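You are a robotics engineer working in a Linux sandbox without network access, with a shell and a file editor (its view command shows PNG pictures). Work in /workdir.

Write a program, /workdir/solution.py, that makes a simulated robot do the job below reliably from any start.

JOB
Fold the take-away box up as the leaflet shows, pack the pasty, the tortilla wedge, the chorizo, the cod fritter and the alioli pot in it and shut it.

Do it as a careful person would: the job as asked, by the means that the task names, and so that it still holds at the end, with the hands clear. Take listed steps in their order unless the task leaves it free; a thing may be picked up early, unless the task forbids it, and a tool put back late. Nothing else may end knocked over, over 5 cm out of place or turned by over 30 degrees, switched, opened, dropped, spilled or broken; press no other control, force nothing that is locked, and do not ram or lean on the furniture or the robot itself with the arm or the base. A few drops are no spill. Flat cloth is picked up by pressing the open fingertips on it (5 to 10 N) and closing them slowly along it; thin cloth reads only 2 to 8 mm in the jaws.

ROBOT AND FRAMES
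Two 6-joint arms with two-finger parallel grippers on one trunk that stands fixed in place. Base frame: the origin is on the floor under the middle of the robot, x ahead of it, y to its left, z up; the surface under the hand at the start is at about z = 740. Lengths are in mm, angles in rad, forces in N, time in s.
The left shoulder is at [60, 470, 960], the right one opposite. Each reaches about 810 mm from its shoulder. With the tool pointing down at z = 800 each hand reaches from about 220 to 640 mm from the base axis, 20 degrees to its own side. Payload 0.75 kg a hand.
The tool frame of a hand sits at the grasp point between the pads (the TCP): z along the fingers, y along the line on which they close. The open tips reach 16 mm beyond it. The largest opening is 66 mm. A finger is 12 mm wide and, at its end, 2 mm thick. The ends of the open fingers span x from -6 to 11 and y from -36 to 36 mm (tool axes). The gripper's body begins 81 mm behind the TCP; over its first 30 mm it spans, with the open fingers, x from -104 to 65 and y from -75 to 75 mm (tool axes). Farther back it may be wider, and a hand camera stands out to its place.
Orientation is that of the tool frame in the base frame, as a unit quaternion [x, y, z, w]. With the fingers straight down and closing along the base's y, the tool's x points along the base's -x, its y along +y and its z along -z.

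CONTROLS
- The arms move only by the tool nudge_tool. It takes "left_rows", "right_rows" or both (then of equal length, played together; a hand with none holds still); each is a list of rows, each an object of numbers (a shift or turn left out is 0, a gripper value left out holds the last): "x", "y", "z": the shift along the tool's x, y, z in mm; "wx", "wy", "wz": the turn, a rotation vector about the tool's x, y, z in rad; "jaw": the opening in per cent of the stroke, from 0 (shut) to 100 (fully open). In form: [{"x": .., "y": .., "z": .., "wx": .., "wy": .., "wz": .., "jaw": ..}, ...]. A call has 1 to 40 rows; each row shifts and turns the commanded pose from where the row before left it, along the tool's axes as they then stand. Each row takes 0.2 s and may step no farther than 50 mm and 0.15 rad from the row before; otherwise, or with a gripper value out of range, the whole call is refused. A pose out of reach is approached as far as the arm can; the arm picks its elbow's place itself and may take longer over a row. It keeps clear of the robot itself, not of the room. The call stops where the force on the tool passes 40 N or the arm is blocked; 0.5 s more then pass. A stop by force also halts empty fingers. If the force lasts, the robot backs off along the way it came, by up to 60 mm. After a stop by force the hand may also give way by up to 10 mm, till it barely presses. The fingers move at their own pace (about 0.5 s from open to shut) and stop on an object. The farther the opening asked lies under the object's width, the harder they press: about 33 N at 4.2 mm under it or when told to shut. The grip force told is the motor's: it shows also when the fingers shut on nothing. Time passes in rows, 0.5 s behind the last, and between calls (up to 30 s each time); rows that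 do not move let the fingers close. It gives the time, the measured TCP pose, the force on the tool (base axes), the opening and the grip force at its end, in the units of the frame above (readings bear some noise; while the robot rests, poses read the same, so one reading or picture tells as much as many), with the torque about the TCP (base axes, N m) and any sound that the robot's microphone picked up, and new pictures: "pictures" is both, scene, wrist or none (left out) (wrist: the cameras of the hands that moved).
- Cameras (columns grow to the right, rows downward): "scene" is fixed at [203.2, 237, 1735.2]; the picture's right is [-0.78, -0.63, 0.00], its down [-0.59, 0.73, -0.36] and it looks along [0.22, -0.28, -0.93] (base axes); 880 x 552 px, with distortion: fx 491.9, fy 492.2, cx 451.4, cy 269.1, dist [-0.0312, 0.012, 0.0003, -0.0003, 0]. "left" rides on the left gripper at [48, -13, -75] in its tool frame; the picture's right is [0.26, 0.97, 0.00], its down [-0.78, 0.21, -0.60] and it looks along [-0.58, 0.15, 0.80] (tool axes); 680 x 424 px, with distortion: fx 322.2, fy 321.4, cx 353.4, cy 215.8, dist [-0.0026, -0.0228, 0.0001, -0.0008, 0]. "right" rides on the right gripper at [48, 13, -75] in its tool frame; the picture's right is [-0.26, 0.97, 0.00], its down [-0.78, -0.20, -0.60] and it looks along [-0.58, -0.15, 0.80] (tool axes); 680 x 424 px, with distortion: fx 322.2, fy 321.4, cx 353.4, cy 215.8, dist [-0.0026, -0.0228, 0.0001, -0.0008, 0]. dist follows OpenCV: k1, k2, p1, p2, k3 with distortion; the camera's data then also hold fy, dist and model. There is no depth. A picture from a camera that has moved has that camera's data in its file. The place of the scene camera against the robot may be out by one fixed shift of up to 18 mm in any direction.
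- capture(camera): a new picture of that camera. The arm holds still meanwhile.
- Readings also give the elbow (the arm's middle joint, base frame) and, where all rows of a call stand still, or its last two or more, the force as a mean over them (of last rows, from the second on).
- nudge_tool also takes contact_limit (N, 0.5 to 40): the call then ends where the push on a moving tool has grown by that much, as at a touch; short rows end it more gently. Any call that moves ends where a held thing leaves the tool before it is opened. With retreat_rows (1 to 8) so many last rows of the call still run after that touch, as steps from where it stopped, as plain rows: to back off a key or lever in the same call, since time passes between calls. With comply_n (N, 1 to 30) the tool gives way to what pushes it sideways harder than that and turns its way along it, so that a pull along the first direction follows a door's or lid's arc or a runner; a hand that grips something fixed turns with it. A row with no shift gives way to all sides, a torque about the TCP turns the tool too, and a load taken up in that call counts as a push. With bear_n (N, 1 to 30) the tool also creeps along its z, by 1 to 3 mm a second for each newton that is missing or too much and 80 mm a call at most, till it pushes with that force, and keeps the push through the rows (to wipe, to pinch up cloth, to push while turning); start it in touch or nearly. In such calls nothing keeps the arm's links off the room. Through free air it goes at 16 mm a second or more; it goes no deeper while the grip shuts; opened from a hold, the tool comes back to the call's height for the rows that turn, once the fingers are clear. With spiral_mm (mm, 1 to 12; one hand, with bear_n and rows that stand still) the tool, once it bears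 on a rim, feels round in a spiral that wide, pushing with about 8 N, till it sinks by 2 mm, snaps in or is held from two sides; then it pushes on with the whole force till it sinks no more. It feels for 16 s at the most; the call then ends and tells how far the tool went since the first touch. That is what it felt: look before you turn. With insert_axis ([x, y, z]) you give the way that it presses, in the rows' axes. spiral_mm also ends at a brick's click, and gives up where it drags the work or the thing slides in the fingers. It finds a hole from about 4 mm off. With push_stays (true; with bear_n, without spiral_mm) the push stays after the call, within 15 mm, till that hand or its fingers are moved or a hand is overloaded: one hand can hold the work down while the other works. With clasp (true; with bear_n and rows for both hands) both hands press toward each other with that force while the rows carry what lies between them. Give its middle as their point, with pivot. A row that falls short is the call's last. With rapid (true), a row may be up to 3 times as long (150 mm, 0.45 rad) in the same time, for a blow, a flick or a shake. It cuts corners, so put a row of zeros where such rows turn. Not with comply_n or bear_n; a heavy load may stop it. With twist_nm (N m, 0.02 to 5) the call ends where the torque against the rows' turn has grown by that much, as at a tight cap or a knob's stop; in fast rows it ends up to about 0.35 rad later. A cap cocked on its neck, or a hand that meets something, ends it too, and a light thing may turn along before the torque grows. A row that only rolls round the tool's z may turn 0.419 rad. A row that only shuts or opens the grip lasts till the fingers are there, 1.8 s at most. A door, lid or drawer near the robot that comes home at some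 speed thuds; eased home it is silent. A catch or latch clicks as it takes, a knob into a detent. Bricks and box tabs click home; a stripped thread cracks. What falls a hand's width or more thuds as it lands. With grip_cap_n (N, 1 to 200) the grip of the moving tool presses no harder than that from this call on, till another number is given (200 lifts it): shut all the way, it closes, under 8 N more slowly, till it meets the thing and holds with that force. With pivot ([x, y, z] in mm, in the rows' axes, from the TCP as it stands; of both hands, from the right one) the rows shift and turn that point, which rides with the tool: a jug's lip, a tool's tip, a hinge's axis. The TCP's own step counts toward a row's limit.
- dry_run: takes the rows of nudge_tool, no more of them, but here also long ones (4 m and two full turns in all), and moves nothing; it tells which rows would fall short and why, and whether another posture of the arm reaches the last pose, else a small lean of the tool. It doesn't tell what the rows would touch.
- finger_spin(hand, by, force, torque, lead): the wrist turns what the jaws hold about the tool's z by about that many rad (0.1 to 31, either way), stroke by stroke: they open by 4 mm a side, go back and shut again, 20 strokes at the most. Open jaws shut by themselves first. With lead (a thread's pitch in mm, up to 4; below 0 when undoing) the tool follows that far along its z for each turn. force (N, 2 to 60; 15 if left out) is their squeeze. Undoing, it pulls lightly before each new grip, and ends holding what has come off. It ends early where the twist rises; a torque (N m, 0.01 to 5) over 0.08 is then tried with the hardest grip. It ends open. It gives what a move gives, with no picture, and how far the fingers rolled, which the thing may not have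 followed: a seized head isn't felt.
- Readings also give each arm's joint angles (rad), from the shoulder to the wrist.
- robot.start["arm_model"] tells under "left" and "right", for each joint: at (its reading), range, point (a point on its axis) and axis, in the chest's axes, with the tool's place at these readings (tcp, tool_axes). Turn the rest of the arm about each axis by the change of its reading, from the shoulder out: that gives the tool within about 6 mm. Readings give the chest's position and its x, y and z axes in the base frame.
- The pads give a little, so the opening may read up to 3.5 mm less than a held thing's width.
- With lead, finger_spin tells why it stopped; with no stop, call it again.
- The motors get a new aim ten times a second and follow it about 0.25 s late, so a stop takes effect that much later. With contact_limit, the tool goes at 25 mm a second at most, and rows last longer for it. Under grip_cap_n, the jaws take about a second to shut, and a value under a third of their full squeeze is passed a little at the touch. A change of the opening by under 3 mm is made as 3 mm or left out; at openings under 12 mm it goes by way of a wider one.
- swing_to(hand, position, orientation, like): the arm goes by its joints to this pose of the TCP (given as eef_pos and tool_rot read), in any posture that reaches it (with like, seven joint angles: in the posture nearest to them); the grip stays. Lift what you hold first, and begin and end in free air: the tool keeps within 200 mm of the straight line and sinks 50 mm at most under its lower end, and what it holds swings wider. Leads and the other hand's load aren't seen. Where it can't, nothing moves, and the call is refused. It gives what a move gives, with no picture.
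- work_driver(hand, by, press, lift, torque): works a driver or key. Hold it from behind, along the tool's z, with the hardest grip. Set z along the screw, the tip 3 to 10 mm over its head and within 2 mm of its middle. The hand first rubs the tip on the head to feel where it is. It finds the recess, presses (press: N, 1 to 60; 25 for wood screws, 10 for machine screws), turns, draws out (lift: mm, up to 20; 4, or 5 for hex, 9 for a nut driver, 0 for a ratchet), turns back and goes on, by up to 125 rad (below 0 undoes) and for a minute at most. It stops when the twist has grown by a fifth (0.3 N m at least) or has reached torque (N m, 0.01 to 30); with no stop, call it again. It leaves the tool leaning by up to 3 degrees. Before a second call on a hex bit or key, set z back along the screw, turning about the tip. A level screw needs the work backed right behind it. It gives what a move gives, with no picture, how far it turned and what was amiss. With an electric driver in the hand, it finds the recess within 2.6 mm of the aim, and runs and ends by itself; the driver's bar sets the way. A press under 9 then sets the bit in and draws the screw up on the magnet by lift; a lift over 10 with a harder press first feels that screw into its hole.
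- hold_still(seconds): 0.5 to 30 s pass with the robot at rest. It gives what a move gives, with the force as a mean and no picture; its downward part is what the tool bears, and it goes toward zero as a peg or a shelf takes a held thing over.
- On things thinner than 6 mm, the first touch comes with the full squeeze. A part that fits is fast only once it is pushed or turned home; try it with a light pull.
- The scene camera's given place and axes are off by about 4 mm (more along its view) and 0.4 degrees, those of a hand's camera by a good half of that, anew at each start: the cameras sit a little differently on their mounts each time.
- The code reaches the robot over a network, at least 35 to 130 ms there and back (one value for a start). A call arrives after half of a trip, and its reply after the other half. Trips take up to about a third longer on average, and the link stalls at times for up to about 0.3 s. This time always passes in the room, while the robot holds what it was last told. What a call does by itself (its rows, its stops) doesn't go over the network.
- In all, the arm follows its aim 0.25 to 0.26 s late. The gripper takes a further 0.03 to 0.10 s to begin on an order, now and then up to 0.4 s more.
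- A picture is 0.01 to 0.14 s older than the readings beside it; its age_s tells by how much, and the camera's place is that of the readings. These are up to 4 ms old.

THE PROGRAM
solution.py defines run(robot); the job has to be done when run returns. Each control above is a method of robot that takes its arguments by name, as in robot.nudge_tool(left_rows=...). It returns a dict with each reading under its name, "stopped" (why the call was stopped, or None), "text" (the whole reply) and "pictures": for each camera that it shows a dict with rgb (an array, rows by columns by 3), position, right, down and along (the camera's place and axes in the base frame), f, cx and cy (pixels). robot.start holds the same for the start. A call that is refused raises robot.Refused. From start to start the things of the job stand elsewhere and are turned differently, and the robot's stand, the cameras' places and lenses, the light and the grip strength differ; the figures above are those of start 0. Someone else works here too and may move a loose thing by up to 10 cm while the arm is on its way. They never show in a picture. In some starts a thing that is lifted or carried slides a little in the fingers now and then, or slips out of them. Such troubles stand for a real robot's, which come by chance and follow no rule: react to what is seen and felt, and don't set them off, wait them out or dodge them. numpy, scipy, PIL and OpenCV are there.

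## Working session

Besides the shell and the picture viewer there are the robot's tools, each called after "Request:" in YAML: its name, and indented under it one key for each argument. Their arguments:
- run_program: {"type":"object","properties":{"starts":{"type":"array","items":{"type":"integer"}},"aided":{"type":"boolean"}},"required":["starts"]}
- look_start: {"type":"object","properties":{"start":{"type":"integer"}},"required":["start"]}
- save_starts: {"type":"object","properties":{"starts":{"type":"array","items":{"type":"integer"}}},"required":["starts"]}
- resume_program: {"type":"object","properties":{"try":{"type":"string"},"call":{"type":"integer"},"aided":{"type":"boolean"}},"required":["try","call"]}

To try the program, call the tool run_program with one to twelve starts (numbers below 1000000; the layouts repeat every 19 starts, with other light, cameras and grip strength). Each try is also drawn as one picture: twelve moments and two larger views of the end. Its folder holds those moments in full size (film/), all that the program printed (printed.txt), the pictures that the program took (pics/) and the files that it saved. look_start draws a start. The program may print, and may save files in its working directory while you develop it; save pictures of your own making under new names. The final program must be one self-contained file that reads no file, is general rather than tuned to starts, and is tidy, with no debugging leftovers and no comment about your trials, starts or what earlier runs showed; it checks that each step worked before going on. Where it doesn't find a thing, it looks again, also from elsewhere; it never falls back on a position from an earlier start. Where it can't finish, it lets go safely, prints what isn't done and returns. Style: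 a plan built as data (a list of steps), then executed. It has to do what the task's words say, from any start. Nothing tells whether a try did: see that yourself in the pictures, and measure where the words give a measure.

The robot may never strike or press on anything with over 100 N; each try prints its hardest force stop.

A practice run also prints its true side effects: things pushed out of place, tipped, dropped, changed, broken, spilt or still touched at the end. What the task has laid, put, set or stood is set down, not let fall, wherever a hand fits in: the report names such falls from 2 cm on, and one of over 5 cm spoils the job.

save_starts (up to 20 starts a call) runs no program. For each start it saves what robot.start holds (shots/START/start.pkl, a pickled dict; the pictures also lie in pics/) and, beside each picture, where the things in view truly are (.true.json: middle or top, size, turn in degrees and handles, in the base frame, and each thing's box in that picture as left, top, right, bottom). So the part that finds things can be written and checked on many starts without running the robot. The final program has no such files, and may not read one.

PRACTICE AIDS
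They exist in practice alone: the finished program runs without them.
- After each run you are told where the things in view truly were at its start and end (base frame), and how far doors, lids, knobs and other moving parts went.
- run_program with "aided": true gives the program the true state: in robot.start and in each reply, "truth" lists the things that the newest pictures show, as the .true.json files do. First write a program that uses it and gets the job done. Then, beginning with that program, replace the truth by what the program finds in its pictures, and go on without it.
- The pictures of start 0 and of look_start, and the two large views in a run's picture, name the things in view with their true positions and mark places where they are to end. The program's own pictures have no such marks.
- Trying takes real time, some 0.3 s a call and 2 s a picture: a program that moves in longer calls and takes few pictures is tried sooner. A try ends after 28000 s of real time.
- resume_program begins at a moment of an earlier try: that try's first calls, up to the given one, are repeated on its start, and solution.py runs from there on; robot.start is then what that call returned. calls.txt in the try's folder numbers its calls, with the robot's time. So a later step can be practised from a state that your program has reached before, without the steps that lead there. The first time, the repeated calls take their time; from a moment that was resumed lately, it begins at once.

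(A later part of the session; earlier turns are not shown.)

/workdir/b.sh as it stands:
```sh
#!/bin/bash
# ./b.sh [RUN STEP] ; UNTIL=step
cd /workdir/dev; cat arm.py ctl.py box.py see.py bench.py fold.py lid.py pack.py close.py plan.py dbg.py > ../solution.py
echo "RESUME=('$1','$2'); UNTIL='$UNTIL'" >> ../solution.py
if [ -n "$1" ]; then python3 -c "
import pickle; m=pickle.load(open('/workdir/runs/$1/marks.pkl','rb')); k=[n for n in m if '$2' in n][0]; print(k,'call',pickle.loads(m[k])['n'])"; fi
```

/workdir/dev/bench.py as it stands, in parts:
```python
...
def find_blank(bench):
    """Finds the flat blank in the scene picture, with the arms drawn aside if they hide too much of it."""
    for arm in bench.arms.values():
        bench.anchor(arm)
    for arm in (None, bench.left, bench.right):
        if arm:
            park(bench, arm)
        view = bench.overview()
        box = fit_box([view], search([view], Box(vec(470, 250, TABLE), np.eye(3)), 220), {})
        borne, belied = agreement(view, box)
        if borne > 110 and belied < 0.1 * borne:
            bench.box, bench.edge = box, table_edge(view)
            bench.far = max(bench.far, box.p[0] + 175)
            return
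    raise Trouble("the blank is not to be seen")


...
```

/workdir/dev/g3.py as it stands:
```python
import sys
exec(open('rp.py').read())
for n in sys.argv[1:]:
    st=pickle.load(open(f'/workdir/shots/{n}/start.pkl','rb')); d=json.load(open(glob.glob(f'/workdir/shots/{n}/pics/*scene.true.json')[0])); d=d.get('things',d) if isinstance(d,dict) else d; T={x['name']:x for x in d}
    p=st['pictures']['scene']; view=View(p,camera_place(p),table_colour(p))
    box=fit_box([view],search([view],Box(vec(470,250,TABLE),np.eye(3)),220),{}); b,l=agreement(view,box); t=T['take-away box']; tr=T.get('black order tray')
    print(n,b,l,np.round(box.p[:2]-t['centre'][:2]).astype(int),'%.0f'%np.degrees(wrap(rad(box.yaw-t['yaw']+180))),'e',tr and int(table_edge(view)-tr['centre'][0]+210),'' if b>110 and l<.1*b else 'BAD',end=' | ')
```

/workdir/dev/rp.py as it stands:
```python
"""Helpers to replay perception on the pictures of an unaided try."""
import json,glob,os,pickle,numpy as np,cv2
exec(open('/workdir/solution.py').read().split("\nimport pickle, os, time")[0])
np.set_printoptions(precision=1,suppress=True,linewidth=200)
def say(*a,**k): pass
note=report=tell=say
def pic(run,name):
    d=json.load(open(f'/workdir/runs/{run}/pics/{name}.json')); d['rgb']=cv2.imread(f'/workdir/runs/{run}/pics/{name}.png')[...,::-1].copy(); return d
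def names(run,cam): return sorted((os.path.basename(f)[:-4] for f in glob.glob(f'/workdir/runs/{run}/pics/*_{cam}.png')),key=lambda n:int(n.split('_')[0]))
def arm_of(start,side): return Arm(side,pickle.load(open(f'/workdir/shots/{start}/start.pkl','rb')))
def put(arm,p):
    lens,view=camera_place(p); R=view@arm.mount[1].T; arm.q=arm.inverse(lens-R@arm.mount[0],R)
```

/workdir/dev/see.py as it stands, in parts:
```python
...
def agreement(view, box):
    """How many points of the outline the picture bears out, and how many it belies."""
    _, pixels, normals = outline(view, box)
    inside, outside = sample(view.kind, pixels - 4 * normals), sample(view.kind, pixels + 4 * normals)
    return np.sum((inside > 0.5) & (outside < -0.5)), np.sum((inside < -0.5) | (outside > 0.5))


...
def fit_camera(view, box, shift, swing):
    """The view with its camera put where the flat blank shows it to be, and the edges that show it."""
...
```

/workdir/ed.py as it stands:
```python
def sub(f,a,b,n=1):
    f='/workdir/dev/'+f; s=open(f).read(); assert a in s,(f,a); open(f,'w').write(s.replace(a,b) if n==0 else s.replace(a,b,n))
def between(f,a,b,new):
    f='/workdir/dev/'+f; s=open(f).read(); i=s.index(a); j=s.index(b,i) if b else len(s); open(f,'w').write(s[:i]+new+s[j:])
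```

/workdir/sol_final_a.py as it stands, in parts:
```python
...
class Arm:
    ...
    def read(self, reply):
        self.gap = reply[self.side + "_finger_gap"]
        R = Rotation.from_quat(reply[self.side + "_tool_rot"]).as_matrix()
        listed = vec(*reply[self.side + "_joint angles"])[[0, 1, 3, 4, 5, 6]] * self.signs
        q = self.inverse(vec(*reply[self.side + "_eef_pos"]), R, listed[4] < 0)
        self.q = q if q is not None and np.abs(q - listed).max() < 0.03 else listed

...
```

View /tmp/a.png

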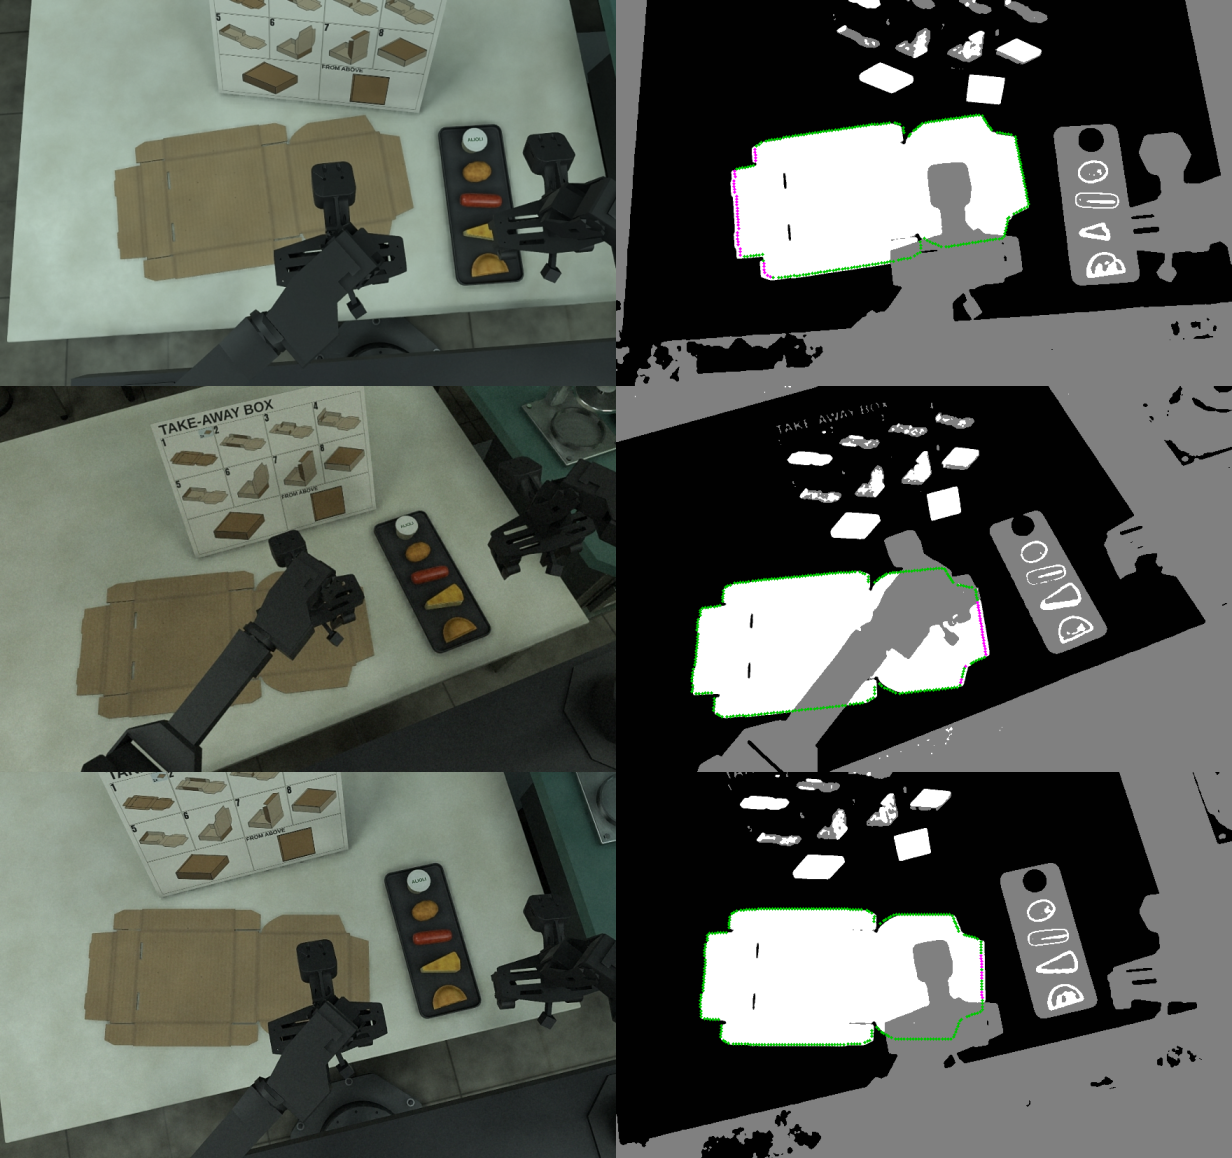

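```bash
cd /workdir; python3 - <<'EOF'
exec(open('ed.py').read())
sub('bench.py','''np.eye(3)), 220), {})
        borne, belied = agreement(view, box)
''','''np.eye(3)), 220), {})
        borne, belied = agreement(fit_camera(view, box, 12, 0.007)[0], box)
''')
sub('g3.py','b,l=agreement(view,box)','b,l=agreement(fit_camera(view,box,12,.007)[0],box)')
EOF
./b.sh; cd dev; python3 g3.py $(seq 200 239) | tr '|' '\n' | awk '{print $2,$3}' | sort -k2 -n | tail -3 | tr '\n' ';';  python3 g3.py $(seq 200 239) | grep -c BAD; timeout 300 python3 fake.py 0 5 | cut -c1-150
```

```text
258 0;170 1;220 3;0
0 | fold the far wing | l jump 0.17 reach 520 q4 0.54 lim 0.30 room 6 rows 123 | 0.1s
5 | fold the far wing | l jump 0.17 reach 520 q4 0.54 lim 0.31 room 6 rows 123 | 0.1s
```

Request:
run_program:
  starts: [104,106,107,108,203,215,224,235]
  aided: true

```text
start 104: the program ran to its end; ended at 1025 s after 384 calls; force stops 0; side effects: none; picture: runs/094_start104/film.png
truly, at the start (base frame, mm): take-away box middle [500.0, 295.0, 741.0], turned 180.0 degrees; pasty middle [378.0, -205.0, 754.0], turned -86.0 degrees; take-away box inside top [500.0, 293.0, 743.0], turned 180.0 degrees; tortilla wedge middle [440.0, -205.0, 757.0], turned -90.0 degrees; chorizo middle [502.0, -205.0, 756.0], turned -96.0 degrees; cod fritter middle [560.0, -205.0, 758.0], turned -82.0 degrees; alioli pot middle [622.0, -205.0, 759.0], turned -90.0 degrees; take-away box right back ear middle [380.0, 169.0, 741.0], turned to 0.0 degrees (shut 90.0, open 0.0); take-away box right lid wing middle [389.0, 45.0, 741.0], turned to 0.0 degrees (shut 90.0, open 0.0); take-away box lid middle [500.0, 48.0, 741.0], turned to 0.0 degrees (shut 90.0, open 0.0); take-away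 box back wall middle [500.0, 169.0, 741.0], turned to -0.0 degrees (shut 90.0, open 0.0); take-away box right side middle [379.0, 295.0, 741.0], turned to 0.0 degrees (shut 90.0, open 0.0); take-away box lid flap middle [500.0, -68.0, 741.0], turned to 0.0 degrees (shut 90.0, open 0.0); mince ball middle [635.0, -789.0, 893.0], turned -90.0 degrees; burger press plunger middle [660.0, -620.0, 1042.0], slid to -0.0 (shut 0.0, open 85.0); take-away box left lid wing middle [611.0, 45.0, 741.0], turned to 0.0 degrees (shut 90.0, open 0.0)
truly, at the end (base frame, mm): take-away box middle [376.0, 25.0, 741.0], turned -1.0 degrees; pasty middle [328.0, -10.0, 753.0], turned -91.0 degrees; take-away box inside top [376.0, 27.0, 743.0], turned -1.0 degrees; tortilla wedge middle [440.0, -205.0, 757.0], turned -90.0 degrees; chorizo middle [502.0, -205.0, 756.0], turned -96.0 degrees; cod fritter middle [560.0, -205.0, 758.0], turned -82.0 degrees; alioli pot middle [622.0, -205.0, 759.0], turned -90.0 degrees; black order tray middle [500.0, -205.0, 746.0], turned -90.0 degrees; take-away box wall top middle [374.0, -73.0, 790.0], turned to 80.6 degrees (shut 90.0, open 0.0); take-away box right front ear middle [441.0, -75.0, 766.0], turned to 89.7 degrees (shut 90.0, open 0.0); take-away box front wall middle [373.0, -76.0, 766.0], turned to 89.5 degrees (shut 90.0, open 0.0); take-away box inner wall middle [374.0, -69.0, 767.0], turned to 98.4 degrees (shut 90.0, open 0.0); take-away box lid flap middle [384.0, 327.0, 877.0], turned to 77.0 degrees (shut 90.0, open 0.0); take-away box right side middle [473.0, 23.0, 766.0], turned to 88.7 degrees (shut 90.0, open 0.0); take-away box right lid wing middle [474.0, 244.0, 822.0], turned to 89.8 degrees (shut 90.0, open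 0.0); take-away box left lid wing middle [290.0, 249.0, 822.0], turned to 92.6 degrees (shut 90.0, open 0.0)
truly, parts that move: take-away box right back ear turns from 90 (shut) to 0 (open) degrees: 0 at the start, -7.1 to 155 on the way, 87.7 at the end; take-away box right lid wing turns from 90 (shut) to 0 (open) degrees: 0 at the start, 0 to 156.2 on the way, 89.8 at the end; take-away box lid turns from 90 (shut) to 0 (open) degrees: 0 at the start, 0 to 57.6 on the way, 22.8 at the end; take-away box back wall turns from 90 (shut) to 0 (open) degrees: -0 at the start, -1.2 to 46.8 on the way, 11 at the end; take-away box right side turns from 90 (shut) to 0 (open) degrees: 0 at the start, 0 to 139.3 on the way, 88.7 at the end; take-away box lid flap turns from 90 (shut) to 0 (open) degrees: 0 at the start, -10.3 to 135.6 on the way, 77 at the end; burger press plunger slides from 0 (shut) to 85 (open) mm: -0 at the start, -0 to -0 on the way, -0 at the end; take-away box left lid wing turns from 90 (shut) to 0 (open) degrees: 0 at the start, 0 to 161.5 on the way, 92.6 at the end
Trying to pack the tortilla wedge: the tortilla wedge is no longer under the hand.
Trying to pack the tortilla wedge: the tortilla wedge is no longer under the hand.
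Trying to pack the tortilla wedge: the tortilla wedge is no longer under the hand.
Trying to pack the tortilla wedge: the tortilla wedge is no longer under the hand.
pack the tortilla wedge | the tortilla wedge is no longer under the hand; the tortilla wedge is no longer under the hand; the tortilla wedge is no longer under the hand; the tortilla wedge is no longer under the hand;
GAVE UP
real 1789 s

start 106: the program ran to its end; ended at 1167 s after 406 calls; force stops 0; side effects: none; picture: runs/094_start106/film.png
truly, at the start (base frame, mm): take-away box middle [477.0, 214.0, 741.0], turned 169.0 degrees; pasty middle [328.0, -305.0, 754.0], turned -86.0 degrees; take-away box inside top [476.0, 212.0, 743.0], turned 169.0 degrees; tortilla wedge middle [390.0, -305.0, 757.0], turned -90.0 degrees; chorizo middle [452.0, -305.0, 756.0], turned -96.0 degrees; cod fritter middle [510.0, -305.0, 758.0], turned -82.0 degrees; alioli pot middle [572.0, -305.0, 759.0], turned -90.0 degrees; take-away box right back ear middle [334.0, 114.0, 741.0], turned to 0.0 degrees (shut 90.0, open 0.0); take-away box right lid wing middle [320.0, -10.0, 741.0], turned to 0.0 degrees (shut 90.0, open 0.0); take-away box back wall middle [452.0, 90.0, 741.0], turned to -0.0 degrees (shut 90.0, open 0.0); take-away box lid middle [429.0, -28.0, 741.0], turned to 0.0 degrees (shut 90.0, open 0.0); take-away box right side middle [358.0, 237.0, 741.0], turned to 0.0 degrees (shut 90.0, open 0.0); black order tray middle [450.0, -305.0, 746.0], turned -90.0 degrees; take-away box lid flap middle [407.0, -142.0, 741.0], turned to 0.0 degrees (shut 90.0, open 0.0); take-away box left back ear middle [571.0, 68.0, 741.0], turned to 0.0 degrees (shut 90.0, open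 0.0); take-away box left lid wing middle [537.0, -52.0, 741.0], turned to 0.0 degrees (shut 90.0, open 0.0)
truly, at the end (base frame, mm): take-away box inside top [379.0, 21.0, 743.0], turned -3.0 degrees; black order tray middle [446.0, -305.0, 746.0], turned -90.0 degrees; take-away box back wall middle [384.0, 121.0, 766.0], turned to 88.7 degrees (shut 90.0, open 0.0); take-away box lid middle [379.0, 25.0, 786.0], turned to 93.3 degrees (shut 90.0, open 0.0); take-away box left lid wing middle [288.0, 27.0, 767.0], turned to 91.3 degrees (shut 90.0, open 0.0); take-away box left side middle [283.0, 23.0, 766.0], turned to 89.4 degrees (shut 90.0, open 0.0); take-away box right lid wing middle [472.0, 18.0, 767.0], turned to 88.5 degrees (shut 90.0, open 0.0); take-away box right side middle [476.0, 14.0, 766.0], turned to 89.4 degrees (shut 90.0, open 0.0); take-away box wall top middle [374.0, -80.0, 790.0], turned to 82.2 degrees (shut 90.0, open 0.0); take-away box inner wall middle [375.0, -76.0, 767.0], turned to 96.9 degrees (shut 90.0, open 0.0); take-away box lid flap middle [375.0, -72.0, 763.0], turned to 86.7 degrees (shut 90.0, open 0.0); take-away box front wall middle [374.0, -83.0, 766.0], turned to 89.5 degrees (shut 90.0, open 0.0)
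truly, parts that move: take-away box right back ear turns from 90 (shut) to 0 (open) degrees: 0 at the start, -7 to 151.4 on the way, 89.5 at the end; take-away box right lid wing turns from 90 (shut) to 0 (open) degrees: 0 at the start, 0 to 164 on the way, 88.5 at the end; take-away box back wall turns from 90 (shut) to 0 (open) degrees: -0 at the start, -0.2 to 90.5 on the way, 88.7 at the end; take-away box lid turns from 90 (shut) to 0 (open) degrees: 0 at the start, 0 to 93.3 on the way, 93.3 at the end; take-away box right side turns from 90 (shut) to 0 (open) degrees: 0 at the start, 0 to 139.2 on the way, 89.4 at the end; take-away box lid flap turns from 90 (shut) to 0 (open) degrees: 0 at the start, -9.4 to 136.1 on the way, 86.7 at the end; take-away box left back ear turns from 90 (shut) to 0 (open) degrees: 0 at the start, -1 to 148.1 on the way, 89.5 at the end; take-away box left lid wing turns from 90 (shut) to 0 (open) degrees: 0 at the start, 0 to 159.5 on the way, 91.3 at the end
ALL DONE
real 2081 s

start 107: the program ran to its end; ended at 783 s after 314 calls; force stops 0; side effects: none; picture: runs/094_start107/film.png
truly, at the start (base frame, mm): take-away box middle [494.0, 290.0, 741.0], turned 179.0 degrees; pasty middle [328.0, -255.0, 754.0], turned -86.0 degrees; take-away box inside top [494.0, 288.0, 743.0], turned 179.0 degrees; tortilla wedge middle [390.0, -255.0, 757.0], turned -90.0 degrees; chorizo middle [452.0, -255.0, 756.0], turned -96.0 degrees; cod fritter middle [510.0, -255.0, 758.0], turned -82.0 degrees; alioli pot middle [572.0, -255.0, 759.0], turned -90.0 degrees; take-away box right lid wing middle [379.0, 42.0, 741.0], turned to 0.0 degrees (shut 90.0, open 0.0); take-away box right back ear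 middle [371.0, 167.0, 741.0], turned to 0.0 degrees (shut 90.0, open 0.0); take-away box lid middle [490.0, 44.0, 741.0], turned to 0.0 degrees (shut 90.0, open 0.0); take-away box back wall middle [492.0, 164.0, 741.0], turned to -0.0 degrees (shut 90.0, open 0.0); black order tray middle [450.0, -255.0, 746.0], turned -90.0 degrees; take-away box right side middle [373.0, 292.0, 741.0], turned to 0.0 degrees (shut 90.0, open 0.0); take-away box lid flap middle [488.0, -72.0, 741.0], turned to 0.0 degrees (shut 90.0, open 0.0); take-away box left lid wing middle [601.0, 39.0, 741.0], turned to 0.0 degrees (shut 90.0, open 0.0); take-away box left back ear middle [612.0, 163.0, 741.0], turned to 0.0 degrees (shut 90.0, open 0.0)
truly, at the end (base frame, mm): take-away box middle [405.0, 309.0, 742.0], turned 178.0 degrees; pasty middle [328.0, -255.0, 754.0], turned -86.0 degrees; take-away box inside top [405.0, 308.0, 744.0], turned 178.0 degrees; tortilla wedge middle [390.0, -255.0, 757.0], turned -90.0 degrees; chorizo middle [452.0, -255.0, 756.0], turned -96.0 degrees; cod fritter middle [510.0, -255.0, 758.0], turned -82.0 degrees; alioli pot middle [572.0, -255.0, 759.0], turned -90.0 degrees; take-away box lid flap middle [391.0, -42.0, 808.0], turned to 1.0 degrees (shut 90.0, open 0.0); take-away box lid middle [396.0, 68.0, 772.0], turned to 20.5 degrees (shut 90.0, open 0.0); take-away box left lid wing middle [506.0, 61.0, 773.0], turned to 0.0 degrees (shut 90.0, open 0.0); take-away box right lid wing middle [285.0, 69.0, 773.0], turned to 0.0 degrees (shut 90.0, open 0.0); take-away box left back ear middle [475.0, 205.0, 772.0], turned to 82.3 degrees (shut 90.0, open 0.0); take-away box right back ear middle [326.0, 212.0, 772.0], turned to 84.3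 degrees (shut 90.0, open 0.0); take-away box left side middle [506.0, 306.0, 766.0], turned to 80.0 degrees (shut 90.0, open 0.0); take-away box back wall middle [400.0, 184.0, 742.0], turned to -2.8 degrees (shut 90.0, open 0.0); take-away box inner wall middle [409.0, 418.0, 794.0], turned to 72.9 degrees (shut 90.0, open 0.0)
truly, parts that move: take-away box right lid wing turns from 90 (shut) to 0 (open) degrees: 0 at the start, 0 to 0 on the way, 0 at the end; take-away box right back ear turns from 90 (shut) to 0 (open) degrees: 0 at the start, -6.8 to 148.4 on the way, 84.3 at the end; take-away box lid turns from 90 (shut) to 0 (open) degrees: 0 at the start, 0 to 58.6 on the way, 20.5 at the end; take-away box back wall turns from 90 (shut) to 0 (open) degrees: -0 at the start, -2.8 to 6.5 on the way, -2.8 at the end; take-away box right side turns from 90 (shut) to 0 (open) degrees: 0 at the start, 0 to 139 on the way, 79 at the end; take-away box lid flap turns from 90 (shut) to 0 (open) degrees: 0 at the start, 0 to 11.6 on the way, 1 at the end; take-away box left lid wing turns from 90 (shut) to 0 (open) degrees: 0 at the start, 0 to 0 on the way, 0 at the end; take-away box left back ear turns from 90 (shut) to 0 (open) degrees: 0 at the start, -0.9 to 144.9 on the way, 82.3 at the end
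Trying to roll the front wall over the ears: the front stands at 44 degrees.
Trying to roll the front wall over the ears: the front stands at 45 degrees.
Trying to roll the front wall over the ears: the front stands at 44 degrees.
Trying to roll the front wall over the ears: the front stands at 44 degrees.
roll the front wall over the ears | the front stands at 44 degrees; the front stands at 45 degrees; the front stands at 44 degrees; the front stands at 44 degrees;
GAVE UP
real 1482 s

start 108: the program ran to its end; ended at 1137 s after 415 calls; force stops 0; side effects: none; picture: runs/094_start108/film.png
truly, at the start (base frame, mm): take-away box middle [492.0, 364.0, 741.0], turned -175.0 degrees; pasty middle [328.0, -155.0, 754.0], turned -86.0 degrees; take-away box inside top [492.0, 362.0, 743.0], turned -175.0 degrees; tortilla wedge middle [390.0, -155.0, 757.0], turned -90.0 degrees; chorizo middle [452.0, -155.0, 756.0], turned -96.0 degrees; cod fritter middle [510.0, -155.0, 758.0], turned -82.0 degrees; alioli pot middle [572.0, -155.0, 759.0], turned -90.0 degrees; black order tray middle [450.0, -155.0, 746.0], turned -90.0 degrees; take-away box back wall middle [502.0, 238.0, 741.0], turned to -0.0 degrees (shut 90.0, open 0.0); take-away box right side middle [372.0, 354.0, 741.0], turned to 0.0 degrees (shut 90.0, open 0.0); take-away box right back ear middle [382.0, 229.0, 741.0], turned to 0.0 degrees (shut 90.0, open 0.0); take-away box left side middle [612.0, 374.0, 741.0], turned to 0.0 degrees (shut 90.0, open 0.0); take-away box left back ear middle [622.0, 249.0, 741.0], turned to 0.0 degrees (shut 90.0, open 0.0); take-away box front wall middle [481.0, 489.0, 741.0], turned to -0.0 degrees (shut 90.0, open 0.0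); take-away box lid flap middle [522.0, 3.0, 741.0], turned to 0.0 degrees (shut 90.0, open 0.0); take-away box lid middle [512.0, 118.0, 741.0], turned to 0.0 degrees (shut 90.0, open 0.0)
truly, at the end (base frame, mm): take-away box middle [375.0, 22.0, 741.0], turned -2.0 degrees; take-away box back wall middle [378.0, 125.0, 766.0], turned to 87.3 degrees (shut 90.0, open 0.0); take-away box lid middle [375.0, 29.0, 790.0], turned to 92.2 degrees (shut 90.0, open 0.0); take-away box left lid wing middle [284.0, 29.0, 771.0], turned to 91.1 degrees (shut 90.0, open 0.0); take-away box left side middle [279.0, 25.0, 766.0], turned to 89.4 degrees (shut 90.0, open 0.0); take-away box right lid wing middle [467.0, 23.0, 771.0], turned to 91.0 degrees (shut 90.0, open 0.0); take-away box right side middle [472.0, 19.0, 766.0], turned to 89.4 degrees (shut 90.0, open 0.0); take-away box wall top middle [372.0, -76.0, 790.0], turned to 81.6 degrees (shut 90.0, open 0.0); take-away box lid flap middle [372.0, -68.0, 771.0], turned to 87.4 degrees (shut 90.0, open 0.0); take-away box inner wall middle [372.0, -72.0, 767.0], turned to 97.5 degrees (shut 90.0, open 0.0); take-away box front wall middle [372.0, -80.0, 766.0], turned to 89.5 degrees (shut 90.0, open 0.0); black order tray middle [448.0, -154.0, 746.0], turned -90.0 degrees; mince ball middle [585.0, -739.0, 893.0], turned -90.0 degrees; fork drawer middle [419.0, -753.0, 736.0], slid to 0.0 (shut 0.0, open 352.0); side plate middle [605.0, -765.0, 874.0], turned -90.0 degrees
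truly, parts that move: take-away box back wall turns from 90 (shut) to 0 (open) degrees: -0 at the start, -0.5 to 90.5 on the way, 87.3 at the end; take-away box right side turns from 90 (shut) to 0 (open) degrees: 0 at the start, 0 to 140 on the way, 89.4 at the end; take-away box right back ear turns from 90 (shut) to 0 (open) degrees: 0 at the start, -8.7 to 148.9 on the way, 89.4 at the end; take-away box left side turns from 90 (shut) to 0 (open) degrees: 0 at the start, 0 to 140.1 on the way, 89.4 at the end; take-away box left back ear turns from 90 (shut) to 0 (open) degrees: 0 at the start, -0.9 to 146.7 on the way, 89.4 at the end; take-away box front wall turns from 90 (shut) to 0 (open) degrees: -0 at the start, -0 to 91.1 on the way, 89.5 at the end; take-away box lid flap turns from 90 (shut) to 0 (open) degrees: 0 at the start, -10.9 to 137.8 on the way, 87.4 at the end; take-away box lid turns from 90 (shut) to 0 (open) degrees: 0 at the start, 0 to 92.2 on the way, 92.2 at the end
ALL DONE
real 2073 s

start 203: the program ran to its end; ended at 1111 s after 420 calls; force stops 0; side effects: none; picture: runs/094_start203/film.png
truly, at the start (base frame, mm): take-away box middle [492.0, 364.0, 741.0], turned -175.0 degrees; pasty middle [328.0, -155.0, 754.0], turned -86.0 degrees; take-away box inside top [492.0, 362.0, 743.0], turned -175.0 degrees; tortilla wedge middle [390.0, -155.0, 757.0], turned -90.0 degrees; chorizo middle [452.0, -155.0, 756.0], turned -96.0 degrees; cod fritter middle [510.0, -155.0, 758.0], turned -82.0 degrees; alioli pot middle [572.0, -155.0, 759.0], turned -90.0 degrees; black order tray middle [450.0, -155.0, 746.0], turned -90.0 degrees; take-away box right lid wing middle [402.0, 106.0, 741.0],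 turned to 0.0 degrees (shut 90.0, open 0.0); take-away box right back ear middle [382.0, 229.0, 741.0], turned to 0.0 degrees (shut 90.0, open 0.0); take-away box lid flap middle [522.0, 3.0, 741.0], turned to 0.0 degrees (shut 90.0, open 0.0); take-away box lid middle [512.0, 118.0, 741.0], turned to 0.0 degrees (shut 90.0, open 0.0); take-away box back wall middle [502.0, 238.0, 741.0], turned to -0.0 degrees (shut 90.0, open 0.0); take-away box right side middle [371.0, 354.0, 741.0], turned to 0.0 degrees (shut 90.0, open 0.0); take-away box left lid wing middle [623.0, 124.0, 741.0], turned to 0.0 degrees (shut 90.0, open 0.0); take-away box left back ear middle [622.0, 249.0, 741.0], turned to 0.0 degrees (shut 90.0, open 0.0)
truly, at the end (base frame, mm): take-away box middle [382.0, 23.0, 741.0], turned -2.0 degrees; take-away box inside top [382.0, 25.0, 743.0], turned -2.0 degrees; take-away box back wall middle [386.0, 126.0, 766.0], turned to 87.4 degrees (shut 90.0, open 0.0); take-away box lid middle [382.0, 30.0, 789.0], turned to 92.9 degrees (shut 90.0, open 0.0); take-away box left lid wing middle [292.0, 30.0, 770.0], turned to 95.4 degrees (shut 90.0, open 0.0); take-away box left side middle [285.0, 27.0, 766.0], turned to 89.4 degrees (shut 90.0, open 0.0); take-away box right lid wing middle [473.0, 24.0, 770.0], turned to 94.7 degrees (shut 90.0, open 0.0); take-away box right side middle [479.0, 20.0, 766.0], turned to 89.4 degrees (shut 90.0, open 0.0); take-away box wall top middle [379.0, -75.0, 790.0], turned to 84.0 degrees (shut 90.0, open 0.0); take-away box lid flap middle [379.0, -67.0, 769.0], turned to 86.8 degrees (shut 90.0, open 0.0); take-away box inner wall middle [379.0, -71.0, 767.0], turned to 95.1 degrees (shut 90.0, open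 0.0); black order tray middle [447.0, -155.0, 746.0], turned -90.0 degrees; take-away box front wall middle [379.0, -78.0, 766.0], turned to 89.4 degrees (shut 90.0, open 0.0); mince ball middle [585.0, -739.0, 893.0], turned -90.0 degrees; side plate middle [605.0, -765.0, 874.0], turned -90.0 degrees
truly, parts that move: take-away box right lid wing turns from 90 (shut) to 0 (open) degrees: 0 at the start, 0 to 160.6 on the way, 94.7 at the end; take-away box right back ear turns from 90 (shut) to 0 (open) degrees: 0 at the start, -8.3 to 154.7 on the way, 89.4 at the end; take-away box lid flap turns from 90 (shut) to 0 (open) degrees: 0 at the start, -10.3 to 136.4 on the way, 86.8 at the end; take-away box lid turns from 90 (shut) to 0 (open) degrees: 0 at the start, 0 to 92.9 on the way, 92.9 at the end; take-away box back wall turns from 90 (shut) to 0 (open) degrees: -0 at the start, -0.2 to 90.5 on the way, 87.4 at the end; take-away box right side turns from 90 (shut) to 0 (open) degrees: 0 at the start, 0 to 139.9 on the way, 89.4 at the end; take-away box left lid wing turns from 90 (shut) to 0 (open) degrees: 0 at the start, -0.1 to 161.8 on the way, 95.4 at the end; take-away box left back ear turns from 90 (shut) to 0 (open) degrees: 0 at the start, -0.9 to 143.5 on the way, 89.4 at the end
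ALL DONE
real 2028 s

start 215: the program ran to its end; ended at 1173 s after 436 calls; force stops 0; side effects: none; picture: runs/094_start215/film.png
truly, at the start (base frame, mm): take-away box middle [506.0, 285.0, 741.0], turned 178.0 degrees; pasty middle [378.0, -255.0, 754.0], turned -86.0 degrees; take-away box inside top [506.0, 284.0, 743.0], turned 178.0 degrees; tortilla wedge middle [440.0, -255.0, 757.0], turned -90.0 degrees; chorizo middle [502.0, -255.0, 756.0], turned -96.0 degrees; cod fritter middle [560.0, -255.0, 758.0], turned -82.0 degrees; alioli pot middle [622.0, -255.0, 759.0], turned -90.0 degrees; take-away box right back ear middle [381.0, 164.0, 741.0], turned to 0.0 degrees (shut 90.0, open 0.0); take-away box right lid wing middle [387.0, 40.0, 741.0], turned to 0.0 degrees (shut 90.0, open 0.0); take-away box lid middle [497.0, 39.0, 741.0], turned to 0.0 degrees (shut 90.0, open 0.0); take-away box back wall middle [502.0, 160.0, 741.0], turned to -0.0 degrees (shut 90.0, open 0.0); take-away box right side middle [385.0, 289.0, 741.0], turned to 0.0 degrees (shut 90.0, open 0.0); black order tray middle [500.0, -255.0, 746.0], turned -90.0 degrees; take-away box lid flap middle [494.0, -77.0, 741.0], turned to 0.0 degrees (shut 90.0, open 0.0); take-away box left lid wing middle [608.0, 32.0, 741.0], turned to 0.0 degrees (shut 90.0, open 0.0); take-away box left back ear middle [622.0, 156.0, 741.0], turned to 0.0 degrees (shut 90.0, open 0.0)
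truly, at the end (base frame, mm): take-away box lid middle [381.0, 19.0, 790.0], turned to 92.1 degrees (shut 90.0, open 0.0); take-away box back wall middle [386.0, 114.0, 766.0], turned to 87.3 degrees (shut 90.0, open 0.0); black order tray middle [495.0, -255.0, 746.0], turned -90.0 degrees; take-away box left lid wing middle [289.0, 20.0, 772.0], turned to 89.9 degrees (shut 90.0, open 0.0); take-away box left side middle [284.0, 16.0, 766.0], turned to 89.4 degrees (shut 90.0, open 0.0); take-away box right lid wing middle [473.0, 11.0, 772.0], turned to 90.0 degrees (shut 90.0, open 0.0); take-away box right side middle [478.0, 7.0, 766.0], turned to 89.4 degrees (shut 90.0, open 0.0); take-away box wall top middle [376.0, -87.0, 790.0], turned to 81.1 degrees (shut 90.0, open 0.0); take-away box lid flap middle [377.0, -79.0, 772.0], turned to 87.4 degrees (shut 90.0, open 0.0); take-away box inner wall middle [376.0, -83.0, 767.0], turned to 97.9 degrees (shut 90.0, open 0.0); take-away box front wall middle [376.0, -90.0, 766.0], turned to 89.5 degrees (shut 90.0, open 0.0); burger press plunger middle [660.0, -670.0, 1042.0], slid to -0.0 (shut 0.0, open 85.0)
truly, parts that move: take-away box right back ear turns from 90 (shut) to 0 (open) degrees: 0 at the start, -6 to 155.1 on the way, 89.4 at the end; take-away box right lid wing turns from 90 (shut) to 0 (open) degrees: 0 at the start, 0 to 160.2 on the way, 90 at the end; take-away box lid turns from 90 (shut) to 0 (open) degrees: 0 at the start, 0 to 92.1 on the way, 92.1 at the end; take-away box back wall turns from 90 (shut) to 0 (open) degrees: -0 at the start, -0 to 90.5 on the way, 87.3 at the end; take-away box right side turns from 90 (shut) to 0 (open) degrees: 0 at the start, 0 to 138.5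 on the way, 89.4 at the end; take-away box lid flap turns from 90 (shut) to 0 (open) degrees: 0 at the start, -8.6 to 136.3 on the way, 87.4 at the end; take-away box left lid wing turns from 90 (shut) to 0 (open) degrees: 0 at the start, 0 to 157.7 on the way, 89.9 at the end; take-away box left back ear turns from 90 (shut) to 0 (open) degrees: 0 at the start, -0.9 to 146.7 on the way, 89.4 at the end
Trying to pack the tortilla wedge: stopped in row 10 (right hand): the held thing left the tool; the commanded pose is now the measured one.
pack the tortilla wedge | stopped in row 10 (right hand): the held thing left the tool;;
ALL DONE
real 2122 s

start 224: the program ran to its end; ended at 1181 s after 437 calls; force stops 0; side effects: none; picture: runs/094_start224/film.png
truly, at the start (base frame, mm): take-away box middle [536.0, 232.0, 741.0], turned 171.0 degrees; pasty middle [378.0, -305.0, 754.0], turned -86.0 degrees; take-away box inside top [536.0, 230.0, 743.0], turned 171.0 degrees; tortilla wedge middle [440.0, -305.0, 757.0], turned -90.0 degrees; chorizo middle [502.0, -305.0, 756.0], turned -96.0 degrees; cod fritter middle [560.0, -305.0, 758.0], turned -82.0 degrees; alioli pot middle [622.0, -305.0, 759.0], turned -90.0 degrees; take-away box right lid wing middle [389.0, 1.0, 741.0], turned to 0.0 degrees (shut 90.0, open 0.0); take-away box right back ear middle [398.0, 126.0, 741.0], turned to 0.0 degrees (shut 90.0, open 0.0); black order tray middle [500.0, -305.0, 746.0], turned -90.0 degrees; take-away box lid middle [499.0, -12.0, 741.0], turned to 0.0 degrees (shut 90.0, open 0.0); take-away box lid flap middle [482.0, -127.0, 741.0], turned to 0.0 degrees (shut 90.0, open 0.0); take-away box back wall middle [517.0,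 107.0, 741.0], turned to -0.0 degrees (shut 90.0, open 0.0); take-away box right side middle [417.0, 250.0, 741.0], turned to 0.0 degrees (shut 90.0, open 0.0); take-away box left lid wing middle [608.0, -32.0, 741.0], turned to 0.0 degrees (shut 90.0, open 0.0); take-away box left back ear middle [636.0, 90.0, 741.0], turned to 0.0 degrees (shut 90.0, open 0.0)
truly, at the end (base frame, mm): take-away box inside top [376.0, 24.0, 743.0], turned -2.0 degrees; take-away box back wall middle [379.0, 124.0, 766.0], turned to 88.8 degrees (shut 90.0, open 0.0); take-away box lid middle [376.0, 28.0, 786.0], turned to 93.1 degrees (shut 90.0, open 0.0); black order tray middle [500.0, -305.0, 746.0], turned -90.0 degrees; take-away box left lid wing middle [285.0, 28.0, 767.0], turned to 94.9 degrees (shut 90.0, open 0.0); take-away box left side middle [279.0, 25.0, 766.0], turned to 89.4 degrees (shut 90.0, open 0.0); take-away box right lid wing middle [466.0, 23.0, 767.0], turned to 95.8 degrees (shut 90.0, open 0.0); take-away box right side middle [472.0, 19.0, 766.0], turned to 89.4 degrees (shut 90.0, open 0.0); take-away box wall top middle [372.0, -76.0, 790.0], turned to 81.9 degrees (shut 90.0, open 0.0); take-away box inner wall middle [373.0, -73.0, 767.0], turned to 97.2 degrees (shut 90.0, open 0.0); take-away box lid flap middle [373.0, -69.0, 763.0], turned to 86.9 degrees (shut 90.0, open 0.0); take-away box front wall middle [372.0, -80.0, 766.0], turned to 89.5 degrees (shut 90.0, open 0.0); burger press plunger middle [660.0, -720.0, 1042.0], slid to -0.0 (shut 0.0, open 85.0)
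truly, parts that move: take-away box right lid wing turns from 90 (shut) to 0 (open) degrees: 0 at the start, 0 to 160.6 on the way, 95.8 at the end; take-away box right back ear turns from 90 (shut) to 0 (open) degrees: 0 at the start, -8.1 to 154.9 on the way, 89.5 at the end; take-away box lid turns from 90 (shut) to 0 (open) degrees: 0 at the start, 0 to 93.2 on the way, 93.1 at the end; take-away box lid flap turns from 90 (shut) to 0 (open) degrees: 0 at the start, -11.4 to 135.9 on the way, 86.9 at the end; take-away box back wall turns from 90 (shut) to 0 (open) degrees: -0 at the start, -0.6 to 90.5 on the way, 88.8 at the end; take-away box right side turns from 90 (shut) to 0 (open) degrees: 0 at the start, 0 to 139.8 on the way, 89.4 at the end; take-away box left lid wing turns from 90 (shut) to 0 (open) degrees: 0 at the start, 0 to 159.1 on the way, 94.9 at the end; take-away box left back ear turns from 90 (shut) to 0 (open) degrees: 0 at the start, -1 to 144.3 on the way, 89.5 at the end
ALL DONE
real 2117 s

start 235: the program ran to its end; ended at 1185 s after 438 calls; force stops 0; side effects: none; picture: runs/094_start235/film.png
truly, at the start (base frame, mm): take-away box middle [505.0, 225.0, 741.0], turned 166.0 degrees; pasty middle [328.0, -305.0, 754.0], turned -86.0 degrees; take-away box inside top [504.0, 224.0, 743.0], turned 166.0 degrees; tortilla wedge middle [390.0, -305.0, 757.0], turned -90.0 degrees; chorizo middle [452.0, -305.0, 756.0], turned -96.0 degrees; cod fritter middle [510.0, -305.0, 758.0], turned -82.0 degrees; alioli pot middle [572.0, -305.0, 759.0], turned -90.0 degrees; take-away box right lid wing middle [335.0, 11.0, 741.0], turned to 0.0 degrees (shut 90.0, open 0.0); take-away box lid middle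 [443.0, -13.0, 741.0], turned to 0.0 degrees (shut 90.0, open 0.0); take-away box right back ear middle [357.0, 134.0, 741.0], turned to 0.0 degrees (shut 90.0, open 0.0); take-away box lid flap middle [414.0, -125.0, 741.0], turned to 0.0 degrees (shut 90.0, open 0.0); take-away box back wall middle [473.0, 104.0, 741.0], turned to -0.0 degrees (shut 90.0, open 0.0); take-away box left lid wing middle [550.0, -44.0, 741.0], turned to 0.0 degrees (shut 90.0, open 0.0); black order tray middle [450.0, -305.0, 746.0], turned -90.0 degrees; take-away box left back ear middle [590.0, 74.0, 741.0], turned to 0.0 degrees (shut 90.0, open 0.0); take-away box right side middle [388.0, 255.0, 741.0], turned to 0.0 degrees (shut 90.0, open 0.0)
truly, at the end (base frame, mm): take-away box middle [374.0, 16.0, 741.0], turned -2.0 degrees; black order tray middle [450.0, -305.0, 746.0], turned -90.0 degrees; take-away box lid middle [374.0, 23.0, 790.0], turned to 92.4 degrees (shut 90.0, open 0.0); take-away box back wall middle [378.0, 118.0, 766.0], turned to 87.4 degrees (shut 90.0, open 0.0); take-away box left lid wing middle [284.0, 23.0, 771.0], turned to 95.3 degrees (shut 90.0, open 0.0); take-away box left side middle [277.0, 19.0, 766.0], turned to 89.4 degrees (shut 90.0, open 0.0); take-away box right lid wing middle [465.0, 16.0, 771.0], turned to 93.4 degrees (shut 90.0, open 0.0); take-away box right side middle [471.0, 12.0, 766.0], turned to 89.4 degrees (shut 90.0, open 0.0); take-away box wall top middle [370.0, -83.0, 790.0], turned to 81.5 degrees (shut 90.0, open 0.0); take-away box lid flap middle [371.0, -75.0, 771.0], turned to 87.2 degrees (shut 90.0, open 0.0); take-away box inner wall middle [371.0, -79.0, 767.0], turned to 97.5 degrees (shut 90.0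, open 0.0); take-away box front wall middle [370.0, -86.0, 766.0], turned to 89.5 degrees (shut 90.0, open 0.0); burger press plunger middle [610.0, -720.0, 1042.0], slid to -0.0 (shut 0.0, open 85.0)
truly, parts that move: take-away box right lid wing turns from 90 (shut) to 0 (open) degrees: 0 at the start, 0 to 158.2 on the way, 93.4 at the end; take-away box lid turns from 90 (shut) to 0 (open) degrees: 0 at the start, 0 to 92.4 on the way, 92.4 at the end; take-away box right back ear turns from 90 (shut) to 0 (open) degrees: 0 at the start, -8.2 to 150.1 on the way, 89.4 at the end; take-away box lid flap turns from 90 (shut) to 0 (open) degrees: 0 at the start, -9.6 to 136.6 on the way, 87.2 at the end; take-away box back wall turns from 90 (shut) to 0 (open) degrees: -0 at the start, -0.3 to 90.5 on the way, 87.4 at the end; take-away box left lid wing turns from 90 (shut) to 0 (open) degrees: 0 at the start, 0 to 161.4 on the way, 95.3 at the end; take-away box left back ear turns from 90 (shut) to 0 (open) degrees: 0 at the start, -1 to 145.4 on the way, 89.4 at the end; take-away box right side turns from 90 (shut) to 0 (open) degrees: 0 at the start, 0 to 139.9 on the way, 89.4 at the end
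Trying to pack the chorizo: stopped in row 6 (right hand): the held thing left the tool; the commanded pose is now the measured one.
pack the chorizo | stopped in row 6 (right hand): the held thing left the tool; t;
ALL DONE
real 2156 s
```

```bash
cd /workdir; for s in 104 106 108 203 215 224 235; do echo -n "$s: "; grep "  close" runs/094_start$s/log.txt | sed 's/  close //; s/tortilla wedge/tor/; s/cod fritter/fri/; s/alioli pot/pot/; s/ *0\. *\]/]/' | tr '\n' ';'; echo; done; ls runs/094_start104/pics/*_right.png | xargs -n1 basename | sort -n | tail -14 | tr '\n' ' '
```

```text
104: blob 67 39 0.56 pasty 1; blob 40 22 0.65 fri 38; pasty [-0.4  0.2];blob 73 36 0.64 pasty 1; tor None;blob 72 36 0.64 pasty 1; tor None;blob 74 37 0.64 pasty 1; tor None;blob 73 36 0.64 pasty 1; tor None;
106: blob 67 39 0.57 pasty 1; blob 40 22 0.66 fri 38; pasty [-0.3  0.];blob 77 37 0.67 tor 1; blob 42 26 0.18 fri 55; tortilla wedge [-0.   0.1];blob 81 26 0.17 chorizo 0; blob 48 32 0.53 fri 8; chorizo [-0.  0.];blob 54 40 0.54 fri 0; cod fritter [-0.4 -0.];pot [0. 0.];
108: blob 67 38 0.57 pasty 1; blob 50 43 0.68 fri 9; pasty [ 0.5 -0.6];blob 77 38 0.66 tor 0; blob 43 26 0.18 fri 53; tortilla wedge [-0.  -0.4];blob 81 26 0.18 chorizo 0; blob 49 35 0.53 fri 4; chorizo [0.4 0.1];blob 55 39 0.54 fri 0; cod fritter [0.4 0.];pot [0. 0.];
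203: blob 67 39 0.57 pasty 1; blob 41 22 0.66 fri 37; pasty [-0.2  0.2];blob 77 37 0.67 tor 1; blob 35 24 0.16 fri 72; tortilla wedge [0.5 0.1];blob 81 26 0.16 chorizo 0; blob 47 32 0.52 fri 8; chorizo [ 0.3 -0.1];blob 54 39 0.53 fri 0; cod fritter [0.5 0.2];pot [0. 1.];
215: blob 68 39 0.56 pasty 1; blob 49 42 0.68 fri 9; pasty [ 0.1 -0.4];blob 78 37 0.66 tor 1; blob 40 25 0.17 fri 62; tortilla wedge [0.5 0.4];blob 77 38 0.67 tor 0; tortilla wedge [ 0.5 -0.1];blob 80 26 0.17 chorizo 0; blob 49 35 0.52 fri 5; chorizo [ 0.2 -0.4];blob 55 40 0.53 fri 0; cod fritter [ 0.3 -0.1];pot [-1.  0.];
224: blob 68 40 0.56 pasty 1; blob 47 24 0.65 fri 27; pasty [-0.5  0.2];blob 77 37 0.65 tor 1; blob 46 25 0.17 chorizo 47; tortilla wedge [-0.   0.2];blob 80 26 0.17 chorizo 0; blob 51 37 0.52 fri 2; chorizo [-0.2  0.1];blob 54 39 0.52 fri 0; cod fritter [-0.4 -0.1];pot [0. 0.];
235: blob 67 39 0.57 pasty 1; blob 49 42 0.68 fri 9; pasty [-0.1 -0.2];blob 77 37 0.66 tor 1; blob 46 25 0.18 chorizo 46; tortilla wedge [-0.  -0.1];blob 80 26 0.18 chorizo 0; blob 52 40 0.53 fri 1; chorizo [-0.1 -0.9];blob 81 26 0.18 chorizo 0; blob 47 33 0.53 fri 7; chorizo [-0.2 -0.5];blob 53 39 0.53 fri 1; cod fritter [ 0.  -0.1];pot [0. 0.];
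336_right.png 345_right.png 347_right.png 351_right.png 353_right.png 365_right.png 369_right.png 371_right.png 384_right.png 388_right.png 390_right.png 403_right.png 407_right.png 409_right.png 
```

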